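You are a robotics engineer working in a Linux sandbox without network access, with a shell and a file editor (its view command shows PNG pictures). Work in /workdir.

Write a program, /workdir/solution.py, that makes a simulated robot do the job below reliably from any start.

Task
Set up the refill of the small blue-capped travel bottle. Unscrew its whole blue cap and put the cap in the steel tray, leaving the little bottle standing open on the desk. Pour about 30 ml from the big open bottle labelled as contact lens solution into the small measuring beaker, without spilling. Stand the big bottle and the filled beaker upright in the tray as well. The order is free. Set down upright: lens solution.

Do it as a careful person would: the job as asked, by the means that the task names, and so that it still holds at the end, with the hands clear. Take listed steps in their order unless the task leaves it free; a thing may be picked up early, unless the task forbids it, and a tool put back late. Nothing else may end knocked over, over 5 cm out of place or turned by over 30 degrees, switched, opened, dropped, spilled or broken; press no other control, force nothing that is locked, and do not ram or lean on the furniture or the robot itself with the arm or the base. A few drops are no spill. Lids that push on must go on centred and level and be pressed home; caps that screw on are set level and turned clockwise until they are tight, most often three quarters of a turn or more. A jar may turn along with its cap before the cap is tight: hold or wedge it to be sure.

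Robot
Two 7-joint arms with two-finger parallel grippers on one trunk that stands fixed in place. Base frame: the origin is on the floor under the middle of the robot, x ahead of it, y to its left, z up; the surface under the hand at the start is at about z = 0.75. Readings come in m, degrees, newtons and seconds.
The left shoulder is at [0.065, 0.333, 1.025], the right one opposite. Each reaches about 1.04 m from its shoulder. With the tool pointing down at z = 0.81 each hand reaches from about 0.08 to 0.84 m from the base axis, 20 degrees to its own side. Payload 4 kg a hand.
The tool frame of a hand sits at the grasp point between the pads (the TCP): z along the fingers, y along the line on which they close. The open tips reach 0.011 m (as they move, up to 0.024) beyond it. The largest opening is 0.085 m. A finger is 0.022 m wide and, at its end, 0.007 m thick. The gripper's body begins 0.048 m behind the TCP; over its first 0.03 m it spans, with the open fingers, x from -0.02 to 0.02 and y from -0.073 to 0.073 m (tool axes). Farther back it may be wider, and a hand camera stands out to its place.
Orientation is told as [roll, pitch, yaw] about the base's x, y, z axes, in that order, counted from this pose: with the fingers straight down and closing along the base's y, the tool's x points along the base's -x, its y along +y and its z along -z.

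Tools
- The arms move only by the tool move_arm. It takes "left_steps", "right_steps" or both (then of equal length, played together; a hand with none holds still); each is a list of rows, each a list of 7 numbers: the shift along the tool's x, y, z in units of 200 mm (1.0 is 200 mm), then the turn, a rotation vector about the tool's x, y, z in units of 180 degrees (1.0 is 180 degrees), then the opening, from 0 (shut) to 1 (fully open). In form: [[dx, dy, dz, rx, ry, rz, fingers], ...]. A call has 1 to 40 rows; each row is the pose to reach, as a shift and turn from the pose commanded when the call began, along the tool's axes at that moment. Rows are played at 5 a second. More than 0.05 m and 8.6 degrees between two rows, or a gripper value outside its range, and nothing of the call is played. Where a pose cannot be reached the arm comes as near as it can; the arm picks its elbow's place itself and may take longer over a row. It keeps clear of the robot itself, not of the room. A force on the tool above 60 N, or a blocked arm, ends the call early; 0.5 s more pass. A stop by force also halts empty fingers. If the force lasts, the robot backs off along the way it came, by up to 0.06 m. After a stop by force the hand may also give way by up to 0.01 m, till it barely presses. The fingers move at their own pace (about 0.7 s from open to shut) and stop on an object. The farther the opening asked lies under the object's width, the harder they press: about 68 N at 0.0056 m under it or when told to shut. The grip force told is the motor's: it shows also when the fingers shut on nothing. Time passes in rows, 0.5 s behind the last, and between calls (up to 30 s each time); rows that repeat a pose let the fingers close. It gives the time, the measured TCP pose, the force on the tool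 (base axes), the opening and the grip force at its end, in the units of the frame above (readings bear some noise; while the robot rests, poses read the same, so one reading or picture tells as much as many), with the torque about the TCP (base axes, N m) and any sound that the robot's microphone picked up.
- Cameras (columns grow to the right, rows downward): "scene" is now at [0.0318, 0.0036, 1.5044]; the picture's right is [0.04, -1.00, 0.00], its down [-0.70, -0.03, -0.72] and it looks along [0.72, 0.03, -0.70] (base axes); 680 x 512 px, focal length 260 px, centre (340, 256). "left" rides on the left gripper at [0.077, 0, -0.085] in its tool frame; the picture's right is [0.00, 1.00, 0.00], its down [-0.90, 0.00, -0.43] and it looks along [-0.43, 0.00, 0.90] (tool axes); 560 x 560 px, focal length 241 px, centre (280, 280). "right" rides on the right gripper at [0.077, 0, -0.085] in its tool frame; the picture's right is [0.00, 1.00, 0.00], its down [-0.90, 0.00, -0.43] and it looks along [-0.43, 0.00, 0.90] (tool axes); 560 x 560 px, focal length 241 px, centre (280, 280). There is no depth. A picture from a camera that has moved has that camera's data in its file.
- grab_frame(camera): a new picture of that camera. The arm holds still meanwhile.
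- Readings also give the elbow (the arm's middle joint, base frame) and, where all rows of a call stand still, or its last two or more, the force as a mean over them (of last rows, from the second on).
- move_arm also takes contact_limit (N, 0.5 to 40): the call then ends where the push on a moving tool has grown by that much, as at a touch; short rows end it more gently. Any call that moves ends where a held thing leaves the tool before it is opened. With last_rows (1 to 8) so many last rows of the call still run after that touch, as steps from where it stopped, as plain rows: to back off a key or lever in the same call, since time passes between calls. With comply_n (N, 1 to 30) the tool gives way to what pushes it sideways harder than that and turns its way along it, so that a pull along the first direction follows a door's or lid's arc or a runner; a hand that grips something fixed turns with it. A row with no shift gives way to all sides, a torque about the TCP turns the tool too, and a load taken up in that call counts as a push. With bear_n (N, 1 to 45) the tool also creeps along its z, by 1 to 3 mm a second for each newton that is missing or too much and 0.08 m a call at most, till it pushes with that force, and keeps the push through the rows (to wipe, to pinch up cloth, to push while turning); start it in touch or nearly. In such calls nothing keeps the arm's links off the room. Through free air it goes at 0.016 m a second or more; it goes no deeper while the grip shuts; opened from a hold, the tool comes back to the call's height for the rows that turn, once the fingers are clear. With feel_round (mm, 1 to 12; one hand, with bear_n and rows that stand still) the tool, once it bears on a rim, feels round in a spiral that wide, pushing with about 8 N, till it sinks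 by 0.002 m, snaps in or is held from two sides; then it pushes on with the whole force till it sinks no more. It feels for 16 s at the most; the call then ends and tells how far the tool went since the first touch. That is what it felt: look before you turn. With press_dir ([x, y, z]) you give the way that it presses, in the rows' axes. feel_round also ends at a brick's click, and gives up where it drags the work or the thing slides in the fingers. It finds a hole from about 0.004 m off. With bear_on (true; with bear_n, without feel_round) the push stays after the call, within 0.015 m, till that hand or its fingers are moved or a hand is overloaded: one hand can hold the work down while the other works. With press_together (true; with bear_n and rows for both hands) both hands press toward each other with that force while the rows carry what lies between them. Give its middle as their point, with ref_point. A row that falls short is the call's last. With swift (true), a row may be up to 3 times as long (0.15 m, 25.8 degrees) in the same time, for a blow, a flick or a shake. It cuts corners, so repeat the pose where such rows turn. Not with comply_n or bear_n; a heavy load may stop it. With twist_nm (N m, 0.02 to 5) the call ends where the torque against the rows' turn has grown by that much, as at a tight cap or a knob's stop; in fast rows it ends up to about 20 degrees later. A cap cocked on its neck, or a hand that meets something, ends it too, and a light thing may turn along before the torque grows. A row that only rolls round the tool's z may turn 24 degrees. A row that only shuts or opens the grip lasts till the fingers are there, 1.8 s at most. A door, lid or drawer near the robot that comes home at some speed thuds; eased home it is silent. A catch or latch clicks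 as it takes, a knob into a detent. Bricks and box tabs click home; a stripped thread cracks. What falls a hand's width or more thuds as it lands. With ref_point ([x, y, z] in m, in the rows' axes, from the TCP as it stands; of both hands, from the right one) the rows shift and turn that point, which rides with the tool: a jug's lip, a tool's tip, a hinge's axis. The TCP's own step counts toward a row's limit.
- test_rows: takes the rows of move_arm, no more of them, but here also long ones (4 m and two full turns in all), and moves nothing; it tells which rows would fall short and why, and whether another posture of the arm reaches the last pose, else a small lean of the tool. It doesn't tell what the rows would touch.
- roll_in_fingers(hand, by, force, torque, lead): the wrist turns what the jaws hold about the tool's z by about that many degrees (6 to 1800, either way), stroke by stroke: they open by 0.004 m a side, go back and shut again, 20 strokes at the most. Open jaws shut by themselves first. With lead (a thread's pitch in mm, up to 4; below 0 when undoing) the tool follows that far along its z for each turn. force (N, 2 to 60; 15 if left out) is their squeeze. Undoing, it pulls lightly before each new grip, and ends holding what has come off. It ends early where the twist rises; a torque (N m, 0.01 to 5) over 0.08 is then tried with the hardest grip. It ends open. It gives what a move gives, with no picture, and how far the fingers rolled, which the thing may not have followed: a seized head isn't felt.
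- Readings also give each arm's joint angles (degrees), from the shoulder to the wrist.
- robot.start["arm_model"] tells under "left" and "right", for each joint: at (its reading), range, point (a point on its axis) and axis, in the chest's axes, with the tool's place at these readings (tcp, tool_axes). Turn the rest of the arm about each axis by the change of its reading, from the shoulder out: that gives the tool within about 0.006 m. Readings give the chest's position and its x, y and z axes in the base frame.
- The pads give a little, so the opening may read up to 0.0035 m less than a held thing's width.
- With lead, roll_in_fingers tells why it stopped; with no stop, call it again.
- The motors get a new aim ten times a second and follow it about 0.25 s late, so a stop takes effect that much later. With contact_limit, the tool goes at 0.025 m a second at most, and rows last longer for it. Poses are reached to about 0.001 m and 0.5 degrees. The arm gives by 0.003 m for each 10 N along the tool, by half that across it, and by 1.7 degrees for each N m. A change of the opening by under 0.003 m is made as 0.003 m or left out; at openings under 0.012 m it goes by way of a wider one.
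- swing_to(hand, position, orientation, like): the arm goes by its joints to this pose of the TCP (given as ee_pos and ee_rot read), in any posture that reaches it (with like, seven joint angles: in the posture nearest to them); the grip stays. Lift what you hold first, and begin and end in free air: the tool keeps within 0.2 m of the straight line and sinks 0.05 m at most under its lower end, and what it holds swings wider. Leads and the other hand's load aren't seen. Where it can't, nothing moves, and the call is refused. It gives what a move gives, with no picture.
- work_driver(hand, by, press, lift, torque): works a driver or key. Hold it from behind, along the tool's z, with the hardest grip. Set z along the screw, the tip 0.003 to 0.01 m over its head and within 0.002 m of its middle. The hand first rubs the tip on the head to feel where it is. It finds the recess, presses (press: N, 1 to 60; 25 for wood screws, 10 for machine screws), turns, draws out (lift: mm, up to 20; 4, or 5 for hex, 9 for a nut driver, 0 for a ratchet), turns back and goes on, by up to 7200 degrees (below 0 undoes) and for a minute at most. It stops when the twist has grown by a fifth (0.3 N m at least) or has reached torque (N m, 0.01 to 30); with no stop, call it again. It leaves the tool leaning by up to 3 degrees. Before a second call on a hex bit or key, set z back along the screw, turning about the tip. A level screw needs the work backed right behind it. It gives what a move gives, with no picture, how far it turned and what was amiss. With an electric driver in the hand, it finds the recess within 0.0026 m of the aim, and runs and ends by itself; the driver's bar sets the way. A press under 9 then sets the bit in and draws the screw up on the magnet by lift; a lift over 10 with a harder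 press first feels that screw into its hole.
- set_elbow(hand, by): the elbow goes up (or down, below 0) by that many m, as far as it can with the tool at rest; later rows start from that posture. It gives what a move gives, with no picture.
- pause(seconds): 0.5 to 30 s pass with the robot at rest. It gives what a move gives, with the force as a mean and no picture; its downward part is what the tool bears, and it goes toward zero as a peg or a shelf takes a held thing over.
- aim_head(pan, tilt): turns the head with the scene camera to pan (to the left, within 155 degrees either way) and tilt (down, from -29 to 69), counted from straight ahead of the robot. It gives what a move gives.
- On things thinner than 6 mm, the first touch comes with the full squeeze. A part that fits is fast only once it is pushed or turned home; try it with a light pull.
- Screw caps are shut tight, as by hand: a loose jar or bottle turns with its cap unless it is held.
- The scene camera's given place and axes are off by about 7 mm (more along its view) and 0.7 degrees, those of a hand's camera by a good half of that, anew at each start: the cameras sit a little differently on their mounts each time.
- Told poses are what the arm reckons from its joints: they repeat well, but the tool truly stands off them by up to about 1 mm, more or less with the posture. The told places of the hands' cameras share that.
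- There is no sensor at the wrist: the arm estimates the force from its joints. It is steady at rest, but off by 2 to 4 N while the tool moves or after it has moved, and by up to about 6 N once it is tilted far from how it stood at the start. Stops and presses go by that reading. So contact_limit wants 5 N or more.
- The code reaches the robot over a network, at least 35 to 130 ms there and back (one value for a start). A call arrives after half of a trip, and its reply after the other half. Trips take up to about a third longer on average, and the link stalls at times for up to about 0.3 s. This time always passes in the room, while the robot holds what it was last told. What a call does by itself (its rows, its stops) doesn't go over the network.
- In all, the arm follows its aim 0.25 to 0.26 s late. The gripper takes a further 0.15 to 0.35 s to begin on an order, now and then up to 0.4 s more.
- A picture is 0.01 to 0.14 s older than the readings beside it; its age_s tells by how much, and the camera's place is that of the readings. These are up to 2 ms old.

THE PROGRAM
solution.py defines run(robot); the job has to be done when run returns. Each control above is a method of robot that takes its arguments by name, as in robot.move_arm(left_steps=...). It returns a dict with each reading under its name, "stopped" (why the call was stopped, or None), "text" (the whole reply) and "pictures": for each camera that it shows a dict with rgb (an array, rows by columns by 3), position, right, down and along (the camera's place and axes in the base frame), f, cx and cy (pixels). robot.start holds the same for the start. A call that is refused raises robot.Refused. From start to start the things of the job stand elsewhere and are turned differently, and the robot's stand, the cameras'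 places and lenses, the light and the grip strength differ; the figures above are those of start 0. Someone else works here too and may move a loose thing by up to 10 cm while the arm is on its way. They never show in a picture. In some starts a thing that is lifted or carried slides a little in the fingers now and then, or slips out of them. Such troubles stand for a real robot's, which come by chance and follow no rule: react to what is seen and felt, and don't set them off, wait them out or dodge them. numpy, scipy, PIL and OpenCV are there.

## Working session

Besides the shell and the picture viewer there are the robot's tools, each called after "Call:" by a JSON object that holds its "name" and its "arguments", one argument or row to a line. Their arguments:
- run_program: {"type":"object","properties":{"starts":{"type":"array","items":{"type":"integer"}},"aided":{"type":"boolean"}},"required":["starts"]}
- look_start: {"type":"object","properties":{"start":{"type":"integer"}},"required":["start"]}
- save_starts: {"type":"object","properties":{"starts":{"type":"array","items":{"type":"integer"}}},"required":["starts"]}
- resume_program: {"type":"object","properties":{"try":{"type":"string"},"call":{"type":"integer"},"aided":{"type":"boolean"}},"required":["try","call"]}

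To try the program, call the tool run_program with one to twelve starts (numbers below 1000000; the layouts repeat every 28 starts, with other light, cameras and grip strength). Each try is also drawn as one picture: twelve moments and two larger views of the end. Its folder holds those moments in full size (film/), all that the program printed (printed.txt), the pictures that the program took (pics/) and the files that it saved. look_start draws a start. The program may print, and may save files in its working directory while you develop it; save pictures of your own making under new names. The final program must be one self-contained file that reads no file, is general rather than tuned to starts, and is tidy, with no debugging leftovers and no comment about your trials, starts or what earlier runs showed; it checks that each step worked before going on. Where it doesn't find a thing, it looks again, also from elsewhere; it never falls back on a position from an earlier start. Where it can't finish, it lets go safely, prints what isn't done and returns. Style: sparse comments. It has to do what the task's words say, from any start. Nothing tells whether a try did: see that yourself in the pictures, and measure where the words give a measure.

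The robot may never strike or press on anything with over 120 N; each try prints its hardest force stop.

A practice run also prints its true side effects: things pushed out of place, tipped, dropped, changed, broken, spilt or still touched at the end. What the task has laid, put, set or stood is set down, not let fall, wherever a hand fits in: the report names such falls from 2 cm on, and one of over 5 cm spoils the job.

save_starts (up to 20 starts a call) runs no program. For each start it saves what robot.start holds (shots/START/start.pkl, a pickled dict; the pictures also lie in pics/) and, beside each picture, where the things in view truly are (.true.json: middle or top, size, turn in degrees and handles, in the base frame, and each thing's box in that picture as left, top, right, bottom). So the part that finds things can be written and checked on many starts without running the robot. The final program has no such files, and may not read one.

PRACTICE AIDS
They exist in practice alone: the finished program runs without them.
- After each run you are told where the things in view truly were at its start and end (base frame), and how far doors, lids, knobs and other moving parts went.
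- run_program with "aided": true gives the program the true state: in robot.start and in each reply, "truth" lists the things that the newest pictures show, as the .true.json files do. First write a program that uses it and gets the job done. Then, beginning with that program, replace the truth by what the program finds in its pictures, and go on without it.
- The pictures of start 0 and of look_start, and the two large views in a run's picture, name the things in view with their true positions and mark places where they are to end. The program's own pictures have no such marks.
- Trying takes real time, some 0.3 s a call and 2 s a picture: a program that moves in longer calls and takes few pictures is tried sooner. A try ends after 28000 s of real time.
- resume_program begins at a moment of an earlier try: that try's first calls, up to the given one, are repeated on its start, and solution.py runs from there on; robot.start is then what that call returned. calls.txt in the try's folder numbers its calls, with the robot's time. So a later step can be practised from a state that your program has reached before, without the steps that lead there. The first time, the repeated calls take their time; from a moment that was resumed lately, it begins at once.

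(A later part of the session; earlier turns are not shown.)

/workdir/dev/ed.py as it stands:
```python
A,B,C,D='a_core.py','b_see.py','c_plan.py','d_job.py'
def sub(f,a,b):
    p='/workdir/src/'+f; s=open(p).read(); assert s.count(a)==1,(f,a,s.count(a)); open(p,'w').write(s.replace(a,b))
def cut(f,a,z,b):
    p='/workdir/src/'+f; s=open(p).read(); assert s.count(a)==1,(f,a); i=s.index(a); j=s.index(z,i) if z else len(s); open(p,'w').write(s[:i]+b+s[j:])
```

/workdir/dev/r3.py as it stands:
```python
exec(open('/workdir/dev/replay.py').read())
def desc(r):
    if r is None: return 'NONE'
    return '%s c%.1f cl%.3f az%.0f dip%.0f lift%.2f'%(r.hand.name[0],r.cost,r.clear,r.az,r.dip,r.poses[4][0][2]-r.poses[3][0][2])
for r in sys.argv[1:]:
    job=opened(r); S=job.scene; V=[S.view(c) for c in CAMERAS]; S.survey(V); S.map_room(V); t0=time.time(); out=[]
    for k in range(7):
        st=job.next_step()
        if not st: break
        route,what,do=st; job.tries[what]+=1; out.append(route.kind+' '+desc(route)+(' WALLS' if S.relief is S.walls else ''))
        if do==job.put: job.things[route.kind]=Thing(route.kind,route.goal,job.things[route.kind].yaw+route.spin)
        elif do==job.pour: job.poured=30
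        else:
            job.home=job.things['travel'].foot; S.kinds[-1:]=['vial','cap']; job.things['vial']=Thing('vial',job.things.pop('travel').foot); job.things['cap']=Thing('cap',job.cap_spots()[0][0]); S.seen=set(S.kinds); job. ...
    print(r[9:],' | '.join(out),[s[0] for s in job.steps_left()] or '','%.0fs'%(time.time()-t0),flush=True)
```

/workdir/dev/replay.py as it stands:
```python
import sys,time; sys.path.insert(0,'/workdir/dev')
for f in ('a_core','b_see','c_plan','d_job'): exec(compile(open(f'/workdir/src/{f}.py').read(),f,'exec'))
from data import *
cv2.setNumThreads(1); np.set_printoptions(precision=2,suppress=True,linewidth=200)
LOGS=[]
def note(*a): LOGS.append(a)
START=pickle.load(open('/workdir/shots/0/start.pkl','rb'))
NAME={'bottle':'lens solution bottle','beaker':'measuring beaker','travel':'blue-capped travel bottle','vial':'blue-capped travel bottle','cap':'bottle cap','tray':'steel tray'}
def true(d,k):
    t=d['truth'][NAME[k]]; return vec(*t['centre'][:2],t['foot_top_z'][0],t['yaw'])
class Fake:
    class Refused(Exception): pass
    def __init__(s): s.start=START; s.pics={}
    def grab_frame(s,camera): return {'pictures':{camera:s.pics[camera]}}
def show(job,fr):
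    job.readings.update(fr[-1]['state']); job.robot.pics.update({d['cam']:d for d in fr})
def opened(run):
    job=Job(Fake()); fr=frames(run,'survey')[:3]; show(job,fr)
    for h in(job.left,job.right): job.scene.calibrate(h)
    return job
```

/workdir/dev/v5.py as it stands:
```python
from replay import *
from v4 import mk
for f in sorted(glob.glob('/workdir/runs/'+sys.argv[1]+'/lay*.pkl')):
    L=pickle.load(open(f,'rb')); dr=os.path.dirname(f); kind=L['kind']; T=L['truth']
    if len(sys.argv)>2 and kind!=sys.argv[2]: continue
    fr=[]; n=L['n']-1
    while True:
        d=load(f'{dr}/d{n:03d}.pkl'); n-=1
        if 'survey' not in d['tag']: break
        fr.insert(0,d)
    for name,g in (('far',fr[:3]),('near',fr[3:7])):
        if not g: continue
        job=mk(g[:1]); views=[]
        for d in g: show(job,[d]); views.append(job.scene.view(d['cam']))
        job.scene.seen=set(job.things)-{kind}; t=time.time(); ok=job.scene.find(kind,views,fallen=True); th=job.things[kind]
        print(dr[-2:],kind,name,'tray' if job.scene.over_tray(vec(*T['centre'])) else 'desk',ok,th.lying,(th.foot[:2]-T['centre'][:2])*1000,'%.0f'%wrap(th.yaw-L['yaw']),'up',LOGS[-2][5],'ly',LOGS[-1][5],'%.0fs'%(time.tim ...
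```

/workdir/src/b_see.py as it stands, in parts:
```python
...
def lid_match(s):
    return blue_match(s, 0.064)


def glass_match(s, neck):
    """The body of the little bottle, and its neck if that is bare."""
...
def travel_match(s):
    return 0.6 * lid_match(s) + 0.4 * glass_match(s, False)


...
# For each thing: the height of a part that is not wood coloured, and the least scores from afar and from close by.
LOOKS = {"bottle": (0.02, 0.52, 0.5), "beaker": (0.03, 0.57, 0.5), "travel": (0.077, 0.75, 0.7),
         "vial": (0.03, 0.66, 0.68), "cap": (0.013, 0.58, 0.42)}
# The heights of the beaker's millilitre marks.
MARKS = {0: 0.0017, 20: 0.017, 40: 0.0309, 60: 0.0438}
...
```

```bash
cd /workdir/dev; python3 - <<'E'
from ed import *
sub(B,'return 0.6 * lid_match(s) + 0.4 * glass_match(s, False)','return lid_match(s) * (0.6 + 0.4 * glass_match(s, False))')
cut(B,'LOOKS = {','# The heights of','''LOOKS = {"bottle": (0.02, 0.52, 0.5), "beaker": (0.03, 0.57, 0.5), "travel": (0.077, 0.68, 0.62),
         "vial": (0.03, 0.62, 0.6), "cap": (0.013, 0.7, 0.6)}
''')
E
sed -i "s/Thing(route.kind,route.goal,job.things\[route.kind\].yaw+route.spin)/route.goal/" r3.py
python3 v7.py | grep travel & python3 v5.py '016*' travel; wait; ls ../runs | cut -c1-3 | uniq -c; ls ../runs | grep -E '^01[0-4]' | tr '\n' ' '
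```

```text
56 travel far tray True True [-5.97  3.27] 0 up [0.3  0.53 0.28] ly [0.19 0.66 0.83] 16s
56 travel near tray True True [-5.35  1.1 ] 1 up [0.49 0.46 0.51 0.13] ly [0.79 0.84 0.9  0.82] 25s
57 travel far tray False False [ 1.12 26.36] -27 up [0.61 0.48 0.18] ly [0.69 0.66 0.57] 17s
57 travel near tray True True [4.54 2.43] -0 up [0.11 0.48 0.43 0.47] ly [0.93 0.83 0.79 0.57] 25s
58 travel far desk True True [-2.18 -2.99] -1 up [0.61 0.48 0.17] ly [1.15 0.57 1.09] 17s
58 travel near desk True True [-3.85 -2.4 ] -0 up [0.04 0.28 0.23 0.27] ly [1.14 1.14 1.11 1.08] 23s
59 travel far desk True True [1.05 0.41] -1 up [0.57 0.44 0.1 ] ly [1.15 0.94 1.07] 14s
59 travel near desk True True [-2.97  1.94] 0 up [0.32 0.11 0.26 0.22] ly [1.23 1.11 0.96 1.08] 23s
28 travel [1.21 0.82 1.14] ph [0.6  0.49 0.05] [0.87 0.65]
31 travel [1.2  1.09 1.12] ph [0.55 0.43 0.08] [0.92 0.66]
33 travel [1.12 0.92 1.16] ph [0.34 0.22 0.29] [1.02 0.46]
35 travel [1.16 1.05 1.14] ph [0.42 0.15 0.49] [1.04 0.56]
42 travel [1.2  1.15 0.61] ph [0.57 0.46 0.15] [0.92 0.66]
46 travel [0.99 0.84 0.86] ph [0.37 0.19 0.37] [1.06 0.45]
48 travel [1.16 0.72 0.75] ph [0.55 0.44 0.07] [0.92 0.65]
50 travel [1.2  1.13 1.06] ph [0.58 0.42 0.05] [0.86 0.65]
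61 travel far tray True True [-4.05  2.26] -2 up [0.3  0.3  0.34] ly [0.75 0.   0.87] 20s
61 travel near tray True True [-2.21  3.58] -1 up [0.46 0.44 0.47 0.36] ly [0.77 0.75 0.78 0.87] 25s
63 travel far desk True True [-3.16  0.1 ] -1 up [0.42 0.16 0.48] ly [1.   1.03 1.03] 18s
63 travel near desk True True [-2.78 -2.22] -0 up [0.2  0.28 0.14 0.11] ly [0.93 1.14 1.11 1.02] 23s
      1 003
      1 004
      1 005
      1 006
      1 007
      1 008
      1 009
      4 010
      8 011
     12 012
     12 013
     12 014
      8 015
      6 016
010_start11 010_start14 010_start2 010_start3 011_start1 011_start10 011_start17 011_start22 011_start3 011_start4 011_start5 011_start7 012_start28 012_start29 012_start30 012_start31 012_start32 012_start33 012_start34 012_start35 012_start36 012_start37 012_start38 012_start39 013_start40 013_start41 013_start42 013_start43 013_start44 013_start45 013_start46 013_start47 013_start48 013_start49 013_start50 013_start51 014_start52 014_start53 014_start54 014_start55 014_start60 014_start62 014_start64 014_start65 014_start68 014_start69 014_start75 014_start76 
```

```bash
cd /workdir; ls; wc -l src/*.py; cat build.sh; cat src/a_core.py
```

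```text
__pycache__
build.sh
dev
mont.py
pics
runs
shots
solution.py
src
src_015
src_old
start0
tab.py
v
  464 src/a_core.py
  500 src/b_see.py
  240 src/c_plan.py
  333 src/d_job.py
 1537 total
#!/bin/bash
cd /workdir
if [ "$1" = dev ]; then cat src/a_core.py src/b_see.py src/c_plan.py src/d_job.py dev/hooks.py $2 > solution.py
else cat src/a_core.py src/b_see.py src/c_plan.py src/d_job.py | grep -v "note(" > solution.py; fi
python3 -m py_compile solution.py && wc -l solution.py
"""Sets up the refill of the travel bottle: cap off, 30 ml into the beaker, all into the tray."""
import collections
import copy
import functools
import itertools
import warnings

import cv2
import numpy as np
from scipy import ndimage, optimize
from scipy.spatial.transform import Rotation

DESK = 0.75
TRAY_FLOOR, TRAY_RIM, TRAY_HALVES = DESK + 0.003, DESK + 0.018, (0.135, 0.085)
FULL_GAP = 0.085
TRAVEL_HEIGHT = 1.06
UP = np.array([0.0, 0.0, 1.0])
TOOL_DOWN = np.diag([-1.0, 1.0, -1.0])
HAND_CAMERA = np.array([0.077, 0.0, -0.085])
REST = np.array([-26.0, -12.0, 1.0, 116.0, -50.0, 52.0, 76.0])

# Hulls as upright cylinders: (shift along the thing's long side, radius, top).
# The travel bottle is called vial once its cap is off.
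HULLS = {
    "bottle": [(-0.02, 0.025, 0.172), (0.02, 0.025, 0.172), (0.0, 0.02, 0.184), (0.0, 0.014, 0.212)],
    "beaker": [(0.0, 0.025, 0.062)],
    "travel": [(0.0, 0.014, 0.09)],
    "vial": [(0.0, 0.014, 0.08)],
    "cap": [(0.0, 0.014, 0.026)],
}
# What can be stood up again after a fall: how high the middle of its bottom lies then, and its tilt.
FALLEN = {"beaker": (0.0203, 85.6), "travel": (0.014, 90.0), "vial": (0.014, 90.0)}


class Trouble(Exception):
    """A step did not work."""


def vec(*values):
    return np.array(values, float)


def heading(az):
    return vec(np.cos(np.radians(az)), np.sin(np.radians(az)), 0.0)


def bearing(v):
    return float(np.degrees(np.arctan2(v[1], v[0])))


def wrap(angle, period=360.0):
    return (angle + period / 2) % period - period / 2


def turn(axis, degrees):
    return Rotation.from_rotvec(np.asarray(axis, float) * np.radians(degrees)).as_matrix()


def aim(az, dip):
    """Tool axes for fingers that point along az and dip under the level, with the camera on top."""
    c, s, h = np.cos(np.radians(dip)), np.sin(np.radians(dip)), heading(az)
    return np.column_stack([h * s + UP * c, vec(h[1], -h[0], 0.0), h * c - UP * s])


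def backed(pose, back=0.0, up=0.0):
    return pose[0] - pose[1][:, 2] * back + UP * up, pose[1]


def raised(pose, height=TRAVEL_HEIGHT):
    return backed(pose, up=max(0.0, height - pose[0][2]))


def step_between(start, goal):
    """The shift and the rotation vector from one pose to another, in the axes of the first."""
    return (goal[0] - start[0]) @ start[1], Rotation.from_matrix(start[1].T @ goal[1]).as_rotvec()


def between(start, goal, stride, twist):
    """Evenly spaced poses after start and up to goal."""
    (p, R), (shift, spin) = start, step_between(start, goal)
    n = int(max(np.linalg.norm(shift) / stride, np.degrees(np.linalg.norm(spin)) / twist)) + 1
    return [(p + R @ shift * k / n, R @ Rotation.from_rotvec(spin * k / n).as_matrix()) for k in range(1, n + 1)]


class Thing:
    """The point of the floor under a thing's middle, and the bearing of its long side or, if it lies, of its top."""

    def __init__(self, kind, foot, yaw=0.0, lying=False):
        self.kind, self.foot, self.yaw, self.lying = kind, np.array(foot, float), float(yaw), lying
        self.height = HULLS[kind][-1][2]
        self.bottom, self.axes = self.foot, np.column_stack([heading(yaw), heading(yaw + 90), UP])
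        if lying:
            rise, tilt = FALLEN[kind]
            self.bottom = self.foot - heading(yaw) * self.height / 2 + UP * rise
            self.axes = self.axes @ turn((0, 1, 0), tilt)

    def cylinders(self):
        if self.lying:
            return [(x, y, radius, z + radius) for x, y, z, radius in self.balls()]
        return [(*(self.foot + heading(self.yaw) * shift)[:2], radius, self.foot[2] + top)
                for shift, radius, top in HULLS[self.kind]]

    def balls(self):
        out = []
        for shift, radius, top in HULLS[self.kind]:
            low = radius if shift or len(HULLS[self.kind]) == 1 else top - radius
            for z in np.linspace(low, top - radius, 1 + int(np.ceil(abs(top - radius - low) / 0.035))):
                out.append((*(self.bottom + self.axes @ (shift, 0, z)), radius))
        return np.array(out)


def hand_balls(gap):
    """Balls (x, y, z, radius) round fingers, gripper, cameras and wrist, in the tool frame."""
    half = gap / 2
    paired = [(0.005, half + 0.004, 0.01, 0.007), (-0.005, half + 0.004, 0.01, 0.007),
              (0, half + 0.006, -0.01, 0.012), (0, half + 0.011, -0.035, 0.016),
              (0, 0.04 + 0.24 * gap, -0.05, 0.013), (0, 0.046 + 0.1 * gap, -0.078, 0.017),
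              (0, 0.02, -0.078, 0.024), (0.058, 0.022, -0.16, 0.028)]
    middle = [(0.08, 0, -0.097, 0.022), (-0.038, 0, -0.091, 0.02), (-0.038, 0, -0.119, 0.02), (0, 0, -0.115, 0.04),
              (0, 0, -0.16, 0.047), (0, 0, -0.21, 0.048), (0, 0, -0.26, 0.05), (0, 0, -0.31, 0.075)]
    return np.array(paired + [(x, -y, z, r) for x, y, z, r in paired] + middle)


def placed(balls, p, R):
    """Balls given in the tool frame, for a batch of tool poses."""
    centres = p[:, None] + balls[..., :3] @ R.transpose(0, 2, 1)
    return np.concatenate([centres, np.broadcast_to(balls[..., 3:], centres.shape[:2] + (1,))], 2)


def in_tool(balls, pose):
    return np.column_stack([(balls[:, :3] - pose[0]) @ pose[1], balls[:, 3]])


class Chain:
    """Kinematics of one arm, for batches of joint angles in degrees."""

    def __init__(self, model, chest):
        self.at = np.array(model["at"])
        self.low, self.high = np.array(model["range"]).T
        self.point = np.array(model["point"]) + chest
        self.axis = np.array(model["axis"]) / np.linalg.norm(model["axis"], axis=1)[:, None]
        self.tcp = np.array(model["tcp"]) + chest
        self.tool = Rotation.from_matrix(np.array(model["tool_axes"]).T).as_matrix()
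        self.cross = np.cross(np.eye(3), self.axis[:, None])
        tcp, self.upright, points, axes = (v[0] for v in self.forward(np.zeros((1, 7))))
        self.signs = np.sign(axes.sum(1))
        self.shoulder = points[1]
        self.upper, self.fore, self.wrist = np.diff([points[1, 2], points[3, 2], points[5, 2], tcp[2]])

    def forward(self, Q):
        a = np.radians(Q - self.at)[..., None, None]
        turns = np.eye(3) + np.sin(a) * self.cross + (1 - np.cos(a)) * (self.cross @ self.cross)
        R, t, points, axes = np.tile(np.eye(3), (len(Q), 1, 1)), np.zeros((len(Q), 3)), [], []
        for i in range(7):
            points.append(R @ self.point[i] + t)
            axes.append(R @ self.axis[i])
            R = R @ turns[:, i]
            t = points[-1] - R @ self.point[i]
        return R @ self.tcp + t, R @ self.tool, np.stack(points, 1), np.stack(axes, 1)

    def follow(self, Q, p, R, rounds=2):
        """The least joint motion to a nearby pose, as the arm makes it; also the error left."""
        for k in range(rounds + 1):
            now, axes_now, points, axes = self.forward(Q)
            E = R @ axes_now.transpose(0, 2, 1)
            miss = np.concatenate([p - now, (E[:, [2, 0, 1], [1, 2, 0]] - E[:, [1, 2, 0], [2, 0, 1]]) / 2], 1)
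            if k == rounds:
                return Q, np.linalg.norm(miss * [1, 1, 1, 0.2, 0.2, 0.2], axis=1)
            J = np.concatenate([np.cross(axes, now[:, None] - points), axes], 2)
            Q = Q + np.degrees(J @ np.linalg.solve(J.transpose(0, 2, 1) @ J + 1e-4 * np.eye(6), miss[..., None]))[..., 0]

    def postures(self, p, R):
        """Joint angles that reach each pose, for a fan of elbow places, and the poses' numbers."""
        swivels = np.radians(np.arange(-80, 81, 20))
        index, swivel = np.repeat(np.arange(len(p)), len(swivels)), np.tile(swivels, len(p))[:, None]
        p, R = p[index], R[index]
        reach = p - R[:, :, 2] * self.wrist - self.shoulder
        far = np.linalg.norm(reach, axis=1, keepdims=True)
        line = reach / far
        side = np.cross(UP, line)
        side /= np.linalg.norm(side, axis=1, keepdims=True)
        out = np.cross(line, side) * np.cos(swivel) + side * np.sin(swivel)
        cos = np.clip((self.upper ** 2 + far ** 2 - self.fore ** 2) / (2 * self.upper * far), -0.999, 0.999)
        upper = line * cos + out * np.sqrt(1 - cos ** 2)
        fold = line * np.sqrt(1 - cos ** 2) - out * cos
        bend = np.arccos(np.clip((far ** 2 - self.upper ** 2 - self.fore ** 2) / (2 * self.upper * self.fore), -1, 1))
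        first = Rotation.from_matrix(np.stack([fold, np.cross(upper, fold), upper], 2))
        rest = (first * Rotation.from_rotvec(bend * [0, 1, 0])).inv() * Rotation.from_matrix(R @ self.upright.T)
        with warnings.catch_warnings():
            warnings.simplefilter("ignore")
            Q = np.column_stack([first.as_euler("ZYZ", True), np.degrees(bend), rest.as_euler("ZYZ", True)])
        for joints in (slice(0, 3), slice(4, 7)):
            other = Q.copy()
            other[:, joints] = Q[:, joints] * [1, -1, 1] + [180, 0, 180]
            Q, index, p, R = (np.concatenate(v) for v in ((Q, other), (index, index), (p, p), (R, R)))
        Q = wrap(Q) * self.signs
        keep = (self.slack(Q) > 0) & (np.abs(Q[:, 0]) < 115) & (np.abs(Q[:, 2]) < 135)
        Q, miss = self.follow(Q[keep], p[keep], R[keep], 4)
        good = (miss < 0.001) & (self.slack(Q) > 3)
        return Q[good], index[keep][good]

    def slack(self, Q):
        return np.minimum(np.minimum(Q - self.low, self.high - Q).min(1), Q[:, 3] - 10)

    def balls(self, Q, gap):
        p, R, points, _ = self.forward(Q)
        links = [(3, 5, 0.7, 0.052), (3, 5, 0.35, 0.055), (3, 5, 0.0, 0.085), (1, 3, 0.7, 0.06), (1, 3, 0.4, 0.06)]
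        arm = [np.column_stack([points[:, a] + (points[:, b] - points[:, a]) * t, np.full(len(Q), r)])
               for a, b, t, r in links]
        return np.concatenate([placed(hand_balls(gap), p, R), np.stack(arm, 1)], 1)


class Relief:
    """Distances to the walls and to what lies about, from a map of heights over the desk."""

    def __init__(self, grid, heights):
        self.origin, self.step = grid[0, 0], 2 * (grid[1, 0, 0] - grid[0, 0, 0])
        heights = ndimage.maximum_filter(heights, 2)[::2, ::2, None]
        self.field = np.float32(ndimage.distance_transform_edt(np.arange(0, 0.36, self.step) >= heights, self.step))

    def distance(self, points):
        cells = np.clip(np.int32((points - self.origin) / self.step + 0.5), 0, np.array(self.field.shape) - 1)
        return self.field[cells[..., 0], cells[..., 1], cells[..., 2]]


def beyond_rim(tray, x, y):
    """How far points lie outside the rim of a tray, given as its middle and its bearing."""
    (cx, cy), (c, s, _) = tray[0], heading(tray[1])
    return np.maximum(np.abs((x - cx) * c + (y - cy) * s) - TRAY_HALVES[0], np.abs((y - cy) * c - (x - cx) * s) - TRAY_HALVES[1])


class Room:
    """What an arm has to keep clear of: the trunk, a relief, the tray, upright cylinders and the other arm's balls."""

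    def __init__(self, relief, tray, cylinders, other):
        self.relief, self.tray, self.cylinders, self.other = relief, tray, cylinders, other

    def clearance(self, balls, load=False):
        """The least gap. Desk and tray are well known, so less of it is asked there, and none for a load."""
        x, y, z, r = np.moveaxis(balls.astype(np.float32), -1, 0)
        room = np.minimum(self.relief.distance(balls[..., :3]), np.maximum(x - 0.16, z - 0.92))
        room = np.minimum(room, np.hypot(x, y) - 0.15)
        if not load:
            room = np.minimum(room, z - DESK + 0.015)
        if self.tray and not load:
            near = z - r < TRAY_RIM + 0.02
            away = np.hypot(beyond_rim(self.tray, x[near], y[near]) + 0.003, np.maximum(z[near] - TRAY_RIM + 0.003, 0))
            room[near] = np.minimum(room[near], r[near] + 2.5 * (away - 0.003 - r[near]))
        for cx, cy, radius, top in self.cylinders:
            near = z - r < top + 0.05
            aside, above = np.hypot(x[near] - cx, y[near] - cy) - radius, z[near] - top
            away = np.where((aside > 0) & (above > 0), np.hypot(aside, above), np.maximum(aside, above))
            room[near] = np.minimum(room[near], away)
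        box = [(v.min() - 0.15, v.max() + 0.15) for v in (x, y, z)]
        for *centre, radius in self.other:
            if all(low < c < high for c, (low, high) in zip(centre, box)):
                away = np.sqrt((x - centre[0]) ** 2 + (y - centre[1]) ** 2 + (z - centre[2]) ** 2)
                room = np.minimum(room, away - radius - 0.005)
        return (room - r).min(-1)


class Route:
    """Poses that a hand passes in straight lines, what they cost, and notes for whoever walks them."""

    def __init__(self, poses, cost=0.0, load=None, **notes):
        self.poses, self.cost, self.load = poses, cost, load
        self.__dict__.update(notes)


class Hold:
    """A thing in the fingers: its place in the tool frame, how far off that it is seen, and the way it came."""

    def __init__(self, thing, grasp, opening):
        self.thing, self.opening, self.trail = thing, opening, [grasp]
        self.foot, self.axes = (thing.bottom - grasp[0]) @ grasp[1], grasp[1].T @ thing.axes
        self.balls, self.offset, self.first_offset = in_tool(thing.balls(), grasp), np.zeros(3), np.zeros(3)

    def corrected(self, pose):
        return pose[0] - pose[1] @ self.offset, pose[1]


def crowding(clearance):
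    return 6.0 * np.clip(1 - clearance / 0.03, 0, None) ** 2


def straining(slack):
    return 2.0 * np.clip(1 - slack / 20.0, 0, None) ** 2


class Hand:
    """One arm: its readings, its moves and the choice among routes."""

    def __init__(self, robot, readings, name):
        self.robot, self.readings, self.name = robot, readings, name
        self.chain = Chain(readings["arm_model"][name], np.array(readings["chest position"]))
        self.opening = min(self.gap, FULL_GAP)
        self.hold = None

    @property
    def gap(self):
        return self.readings[self.name + "_finger_gap"]

    @property
    def joints(self):
        return np.array(self.readings[self.name + "_joint angles"])

    @property
    def pose(self):
        axes = Rotation.from_euler("xyz", self.readings[self.name + "_ee_rot"], degrees=True).as_matrix()
        return np.array(self.readings[self.name + "_ee_pos"]), axes @ TOOL_DOWN

    def balls(self):
        balls = self.chain.balls(self.joints[None], self.gap)[0]
        if not self.hold:
            return balls
        p, R = self.pose
        return np.concatenate([balls, placed(self.hold.balls, p[None], R[None])[0]])

    def play(self, steps, **options):
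        """Plays (shift, rotation vector) steps in the tool's axes; returns why it stopped early, or None."""
        rows = [[*map(float, shift / 0.2), *map(float, spin / np.pi), self.opening / FULL_GAP] for shift, spin in steps]
        self.readings.update(self.robot.move_arm(**{self.name + "_steps": rows}, **options))
        return self.readings["stopped"]

    def move(self, poses, stride=0.03, twist=6.0, linger=0, **options):
        """Goes through the poses in straight lines; returns why it stopped early, or None."""
        at = self.pose
        rows = [row for leg in zip([at] + poses, poses) for row in between(*leg, stride, twist)] + poses[-1:] * linger
        while rows:
            steps = (step_between(at, row) for row in rows[:40])
            steps = list(itertools.takewhile(lambda step: np.linalg.norm(step[1]) < 2.8, steps))
            if self.play(steps, **options):
                return self.readings["stopped"]
            at, rows = rows[len(steps) - 1], rows[len(steps):]
        return None

    def trace(self, start, rows):
        """Plays the poses as they lie from start, beginning wherever the tool was last told to be."""
        if self.play([step_between(start, row) for row in rows]):
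            raise Trouble(f"the {self.name} hand was stopped: {self.readings['stopped']}")

    def go(self, poses, **options):
        """Like move, but a stop or a missed goal is a trouble."""
        stopped = self.move(poses, **options)
        if not stopped and self.misses(poses[-1]) > 0.0015:
            stopped = self.move(poses[-1:], linger=1)
        if stopped or self.misses(poses[-1]) > 0.008:
            raise Trouble(f"the {self.name} hand did not get there ({stopped or 'out of reach'})")

    def misses(self, pose):
        shift, spin = step_between(self.pose, pose)
        return max(np.linalg.norm(shift), 0.1 * np.linalg.norm(spin))

    def fingers(self, opening):
        self.opening = min(max(opening, 0.0), FULL_GAP)
        self.play([(np.zeros(3), np.zeros(3))] * 2)

    def swing(self, goal):
        """Goes along the straight line in joint space, in parts short enough to stay on it."""
        start = self.joints
        parts = int(np.ceil((np.abs(goal - start) * [1, 1, 1, 1, 0.8, 0.8, 0.4]).max() / 50 + 1e-6))
        for k in range(1, parts + 1):
            joints = start + (goal - start) * k / parts
            p, R, _, _ = self.chain.forward(joints[None])
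            with warnings.catch_warnings():
                warnings.simplefilter("ignore")
                angles = Rotation.from_matrix(R[0] @ TOOL_DOWN).as_euler("xyz", degrees=True)
            try:
                self.readings.update(self.robot.swing_to(hand=self.name, position=p[0].tolist(),
                                                         orientation=angles.tolist(), like=joints.tolist()))
            except self.robot.Refused as refusal:
                if k == parts:
                    raise Trouble(f"the {self.name} arm could not swing: {refusal}")
                continue
            if self.readings["stopped"]:
                raise Trouble(f"the {self.name} arm was stopped: {self.readings['stopped']}")

    def swing_clearance(self, start, goals, room):
        steps = np.linspace(0.08, 1, 13)
        return np.min([room.clearance(self.chain.balls(start + (goals - start) * t, FULL_GAP)) for t in steps], 0)

    def reach(self, goal, room):
        """Swings to these joint angles, by a detour where the straight line is not clear."""
        start = self.joints
        if np.abs(goal - start).max() < 2:
            return
        detours = np.random.default_rng(0).normal(size=(400, 7)) * np.linspace(0, 45, 400)[:, None]
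        vias = np.clip((start + goal) / 2 + detours, self.chain.low + 8, self.chain.high - 8)
        clear = np.minimum(self.swing_clearance(start, vias, room), self.swing_clearance(goal, vias, room))
        ends = room.clearance(self.chain.balls(np.array([start, goal]), FULL_GAP)).min()
        best = np.argmin(np.abs(detours).max(1) / 30 + 100 * np.clip(min(ends, 0.04) - clear, 0, None))
        if clear[best] < min(ends - 0.005, 0.005):
            raise Trouble(f"there is no free way for the {self.name} arm")
        for joints in [vias[best]] * bool(best) + [goal]:
            self.swing(joints)

    def rank(self, routes, legs, start=None):
        """The routes that can be walked, the best first, each with the joint angles along it.

        legs gives (room, finger gap, loaded) for the way to each pose. Without start, the posture at the
        first pose is chosen too.
        """
        p = np.array([[pose[0] for pose in route.poses] for route in routes])
        R = np.array([[pose[1] for pose in route.poses] for route in routes])
        loads = np.array([route.load for route in routes]) if routes[0].load is not None else None
        if start is None:
            Q, which = self.chain.postures(p[:, 0], R[:, 0])
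        else:
            Q, which = np.tile(start, (len(routes), 1)), np.arange(len(routes))
        trail = Q[:, None]
        clear, slack, effort = np.full(len(Q), 1.0), np.full(len(Q), 90.0), np.zeros(len(Q))
        for leg, (room, gap, loaded) in enumerate(legs):
            before = max(leg - 1, 0)
            spins = Rotation.from_matrix(R[:, before].transpose(0, 2, 1) @ R[:, leg]).as_rotvec()
            shifts = p[:, leg] - p[:, before]
            n = int(max(np.linalg.norm(shifts, axis=1).max() / 0.04, np.linalg.norm(spins, axis=1).max() / 0.2)) + 1
            for t in np.arange(1, n + 1) / n:
                if not len(Q):
                    return []
                at = (p[:, before] + shifts * t)[which]
                axes = (R[:, before] @ Rotation.from_rotvec(spins * t).as_matrix())[which]
                new, miss = self.chain.follow(Q, at, axes)
                jump = np.abs(new - Q).max(1)
                clear = np.minimum(clear, room.clearance(self.chain.balls(new, gap)))
                if loaded:
                    clear = np.minimum(clear, room.clearance(placed(loads[which], at, axes), load=True))
                slack = np.minimum(slack, self.chain.slack(new))
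                effort += jump / 400 + np.clip(jump - 15, 0, None) / 10
                alive = (miss < 0.003) & (clear > 0.002) & (slack > 3) & (jump < 35)
                Q, which, trail, clear, slack, effort = (v[alive] for v in (new, which, trail, clear, slack, effort))
            trail = np.concatenate([trail, Q[:, None]], 1)
        cost = np.array([route.cost for route in routes])[which] + crowding(clear) + straining(slack) + effort
        if start is None:
            cost += np.abs(trail[:, 0] - self.joints).max(1) / 400
        return [Route(**{**routes[which[k]].__dict__, "cost": cost[k], "joints": trail[k, 1:], "clear": clear[k],
                         "hand": self}) for k in np.argsort(cost)[:300]]

    def choose(self, routes, legs, swing_room=None):
        """The cheapest route, or None. With swing_room the arm may first swing to any posture."""
        if not routes:
            return None
        bound = np.zeros(len(routes))
        for leg, (room, gap, _) in enumerate(legs):
            poses = np.array([np.append(route.poses[leg][0], route.poses[leg][1]) for route in routes])
            _, first, inverse = np.unique(poses.round(4), axis=0, return_index=True, return_inverse=True)
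            Q, which = self.chain.postures(poses[first, :3], poses[first, 3:].reshape(-1, 3, 3))
            least = np.full(len(first), np.inf)
            if len(Q):
                clear = room.clearance(self.chain.balls(Q, gap))
                np.minimum.at(least, which, np.where(clear > 0, crowding(clear) + straining(self.chain.slack(Q)), np.inf))
            bound = np.maximum(bound, least[inverse.ravel()])
        bound += [route.cost for route in routes]
        order, best = [k for k in np.argsort(bound, kind="stable") if np.isfinite(bound[k])], None
        for at in range(0, min(len(order), 1500), 50):
            if best and best.cost < bound[order[at]] + 1.5 + at / 150:
                break
            ranked = self.rank([routes[k] for k in order[at:at + 50]], legs, None if swing_room else self.joints)
            if ranked and swing_room:
                clear = self.swing_clearance(self.joints, np.array([route.joints[0] for route in ranked]), swing_room)
                for route, room_left in zip(ranked, clear):
                    route.cost += crowding(room_left - 0.01)
                ranked = [route for route, room_left in zip(ranked, clear) if room_left > 0.01]
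            best = min(ranked + [best] * bool(best), key=lambda route: route.cost, default=None)
        return best
```

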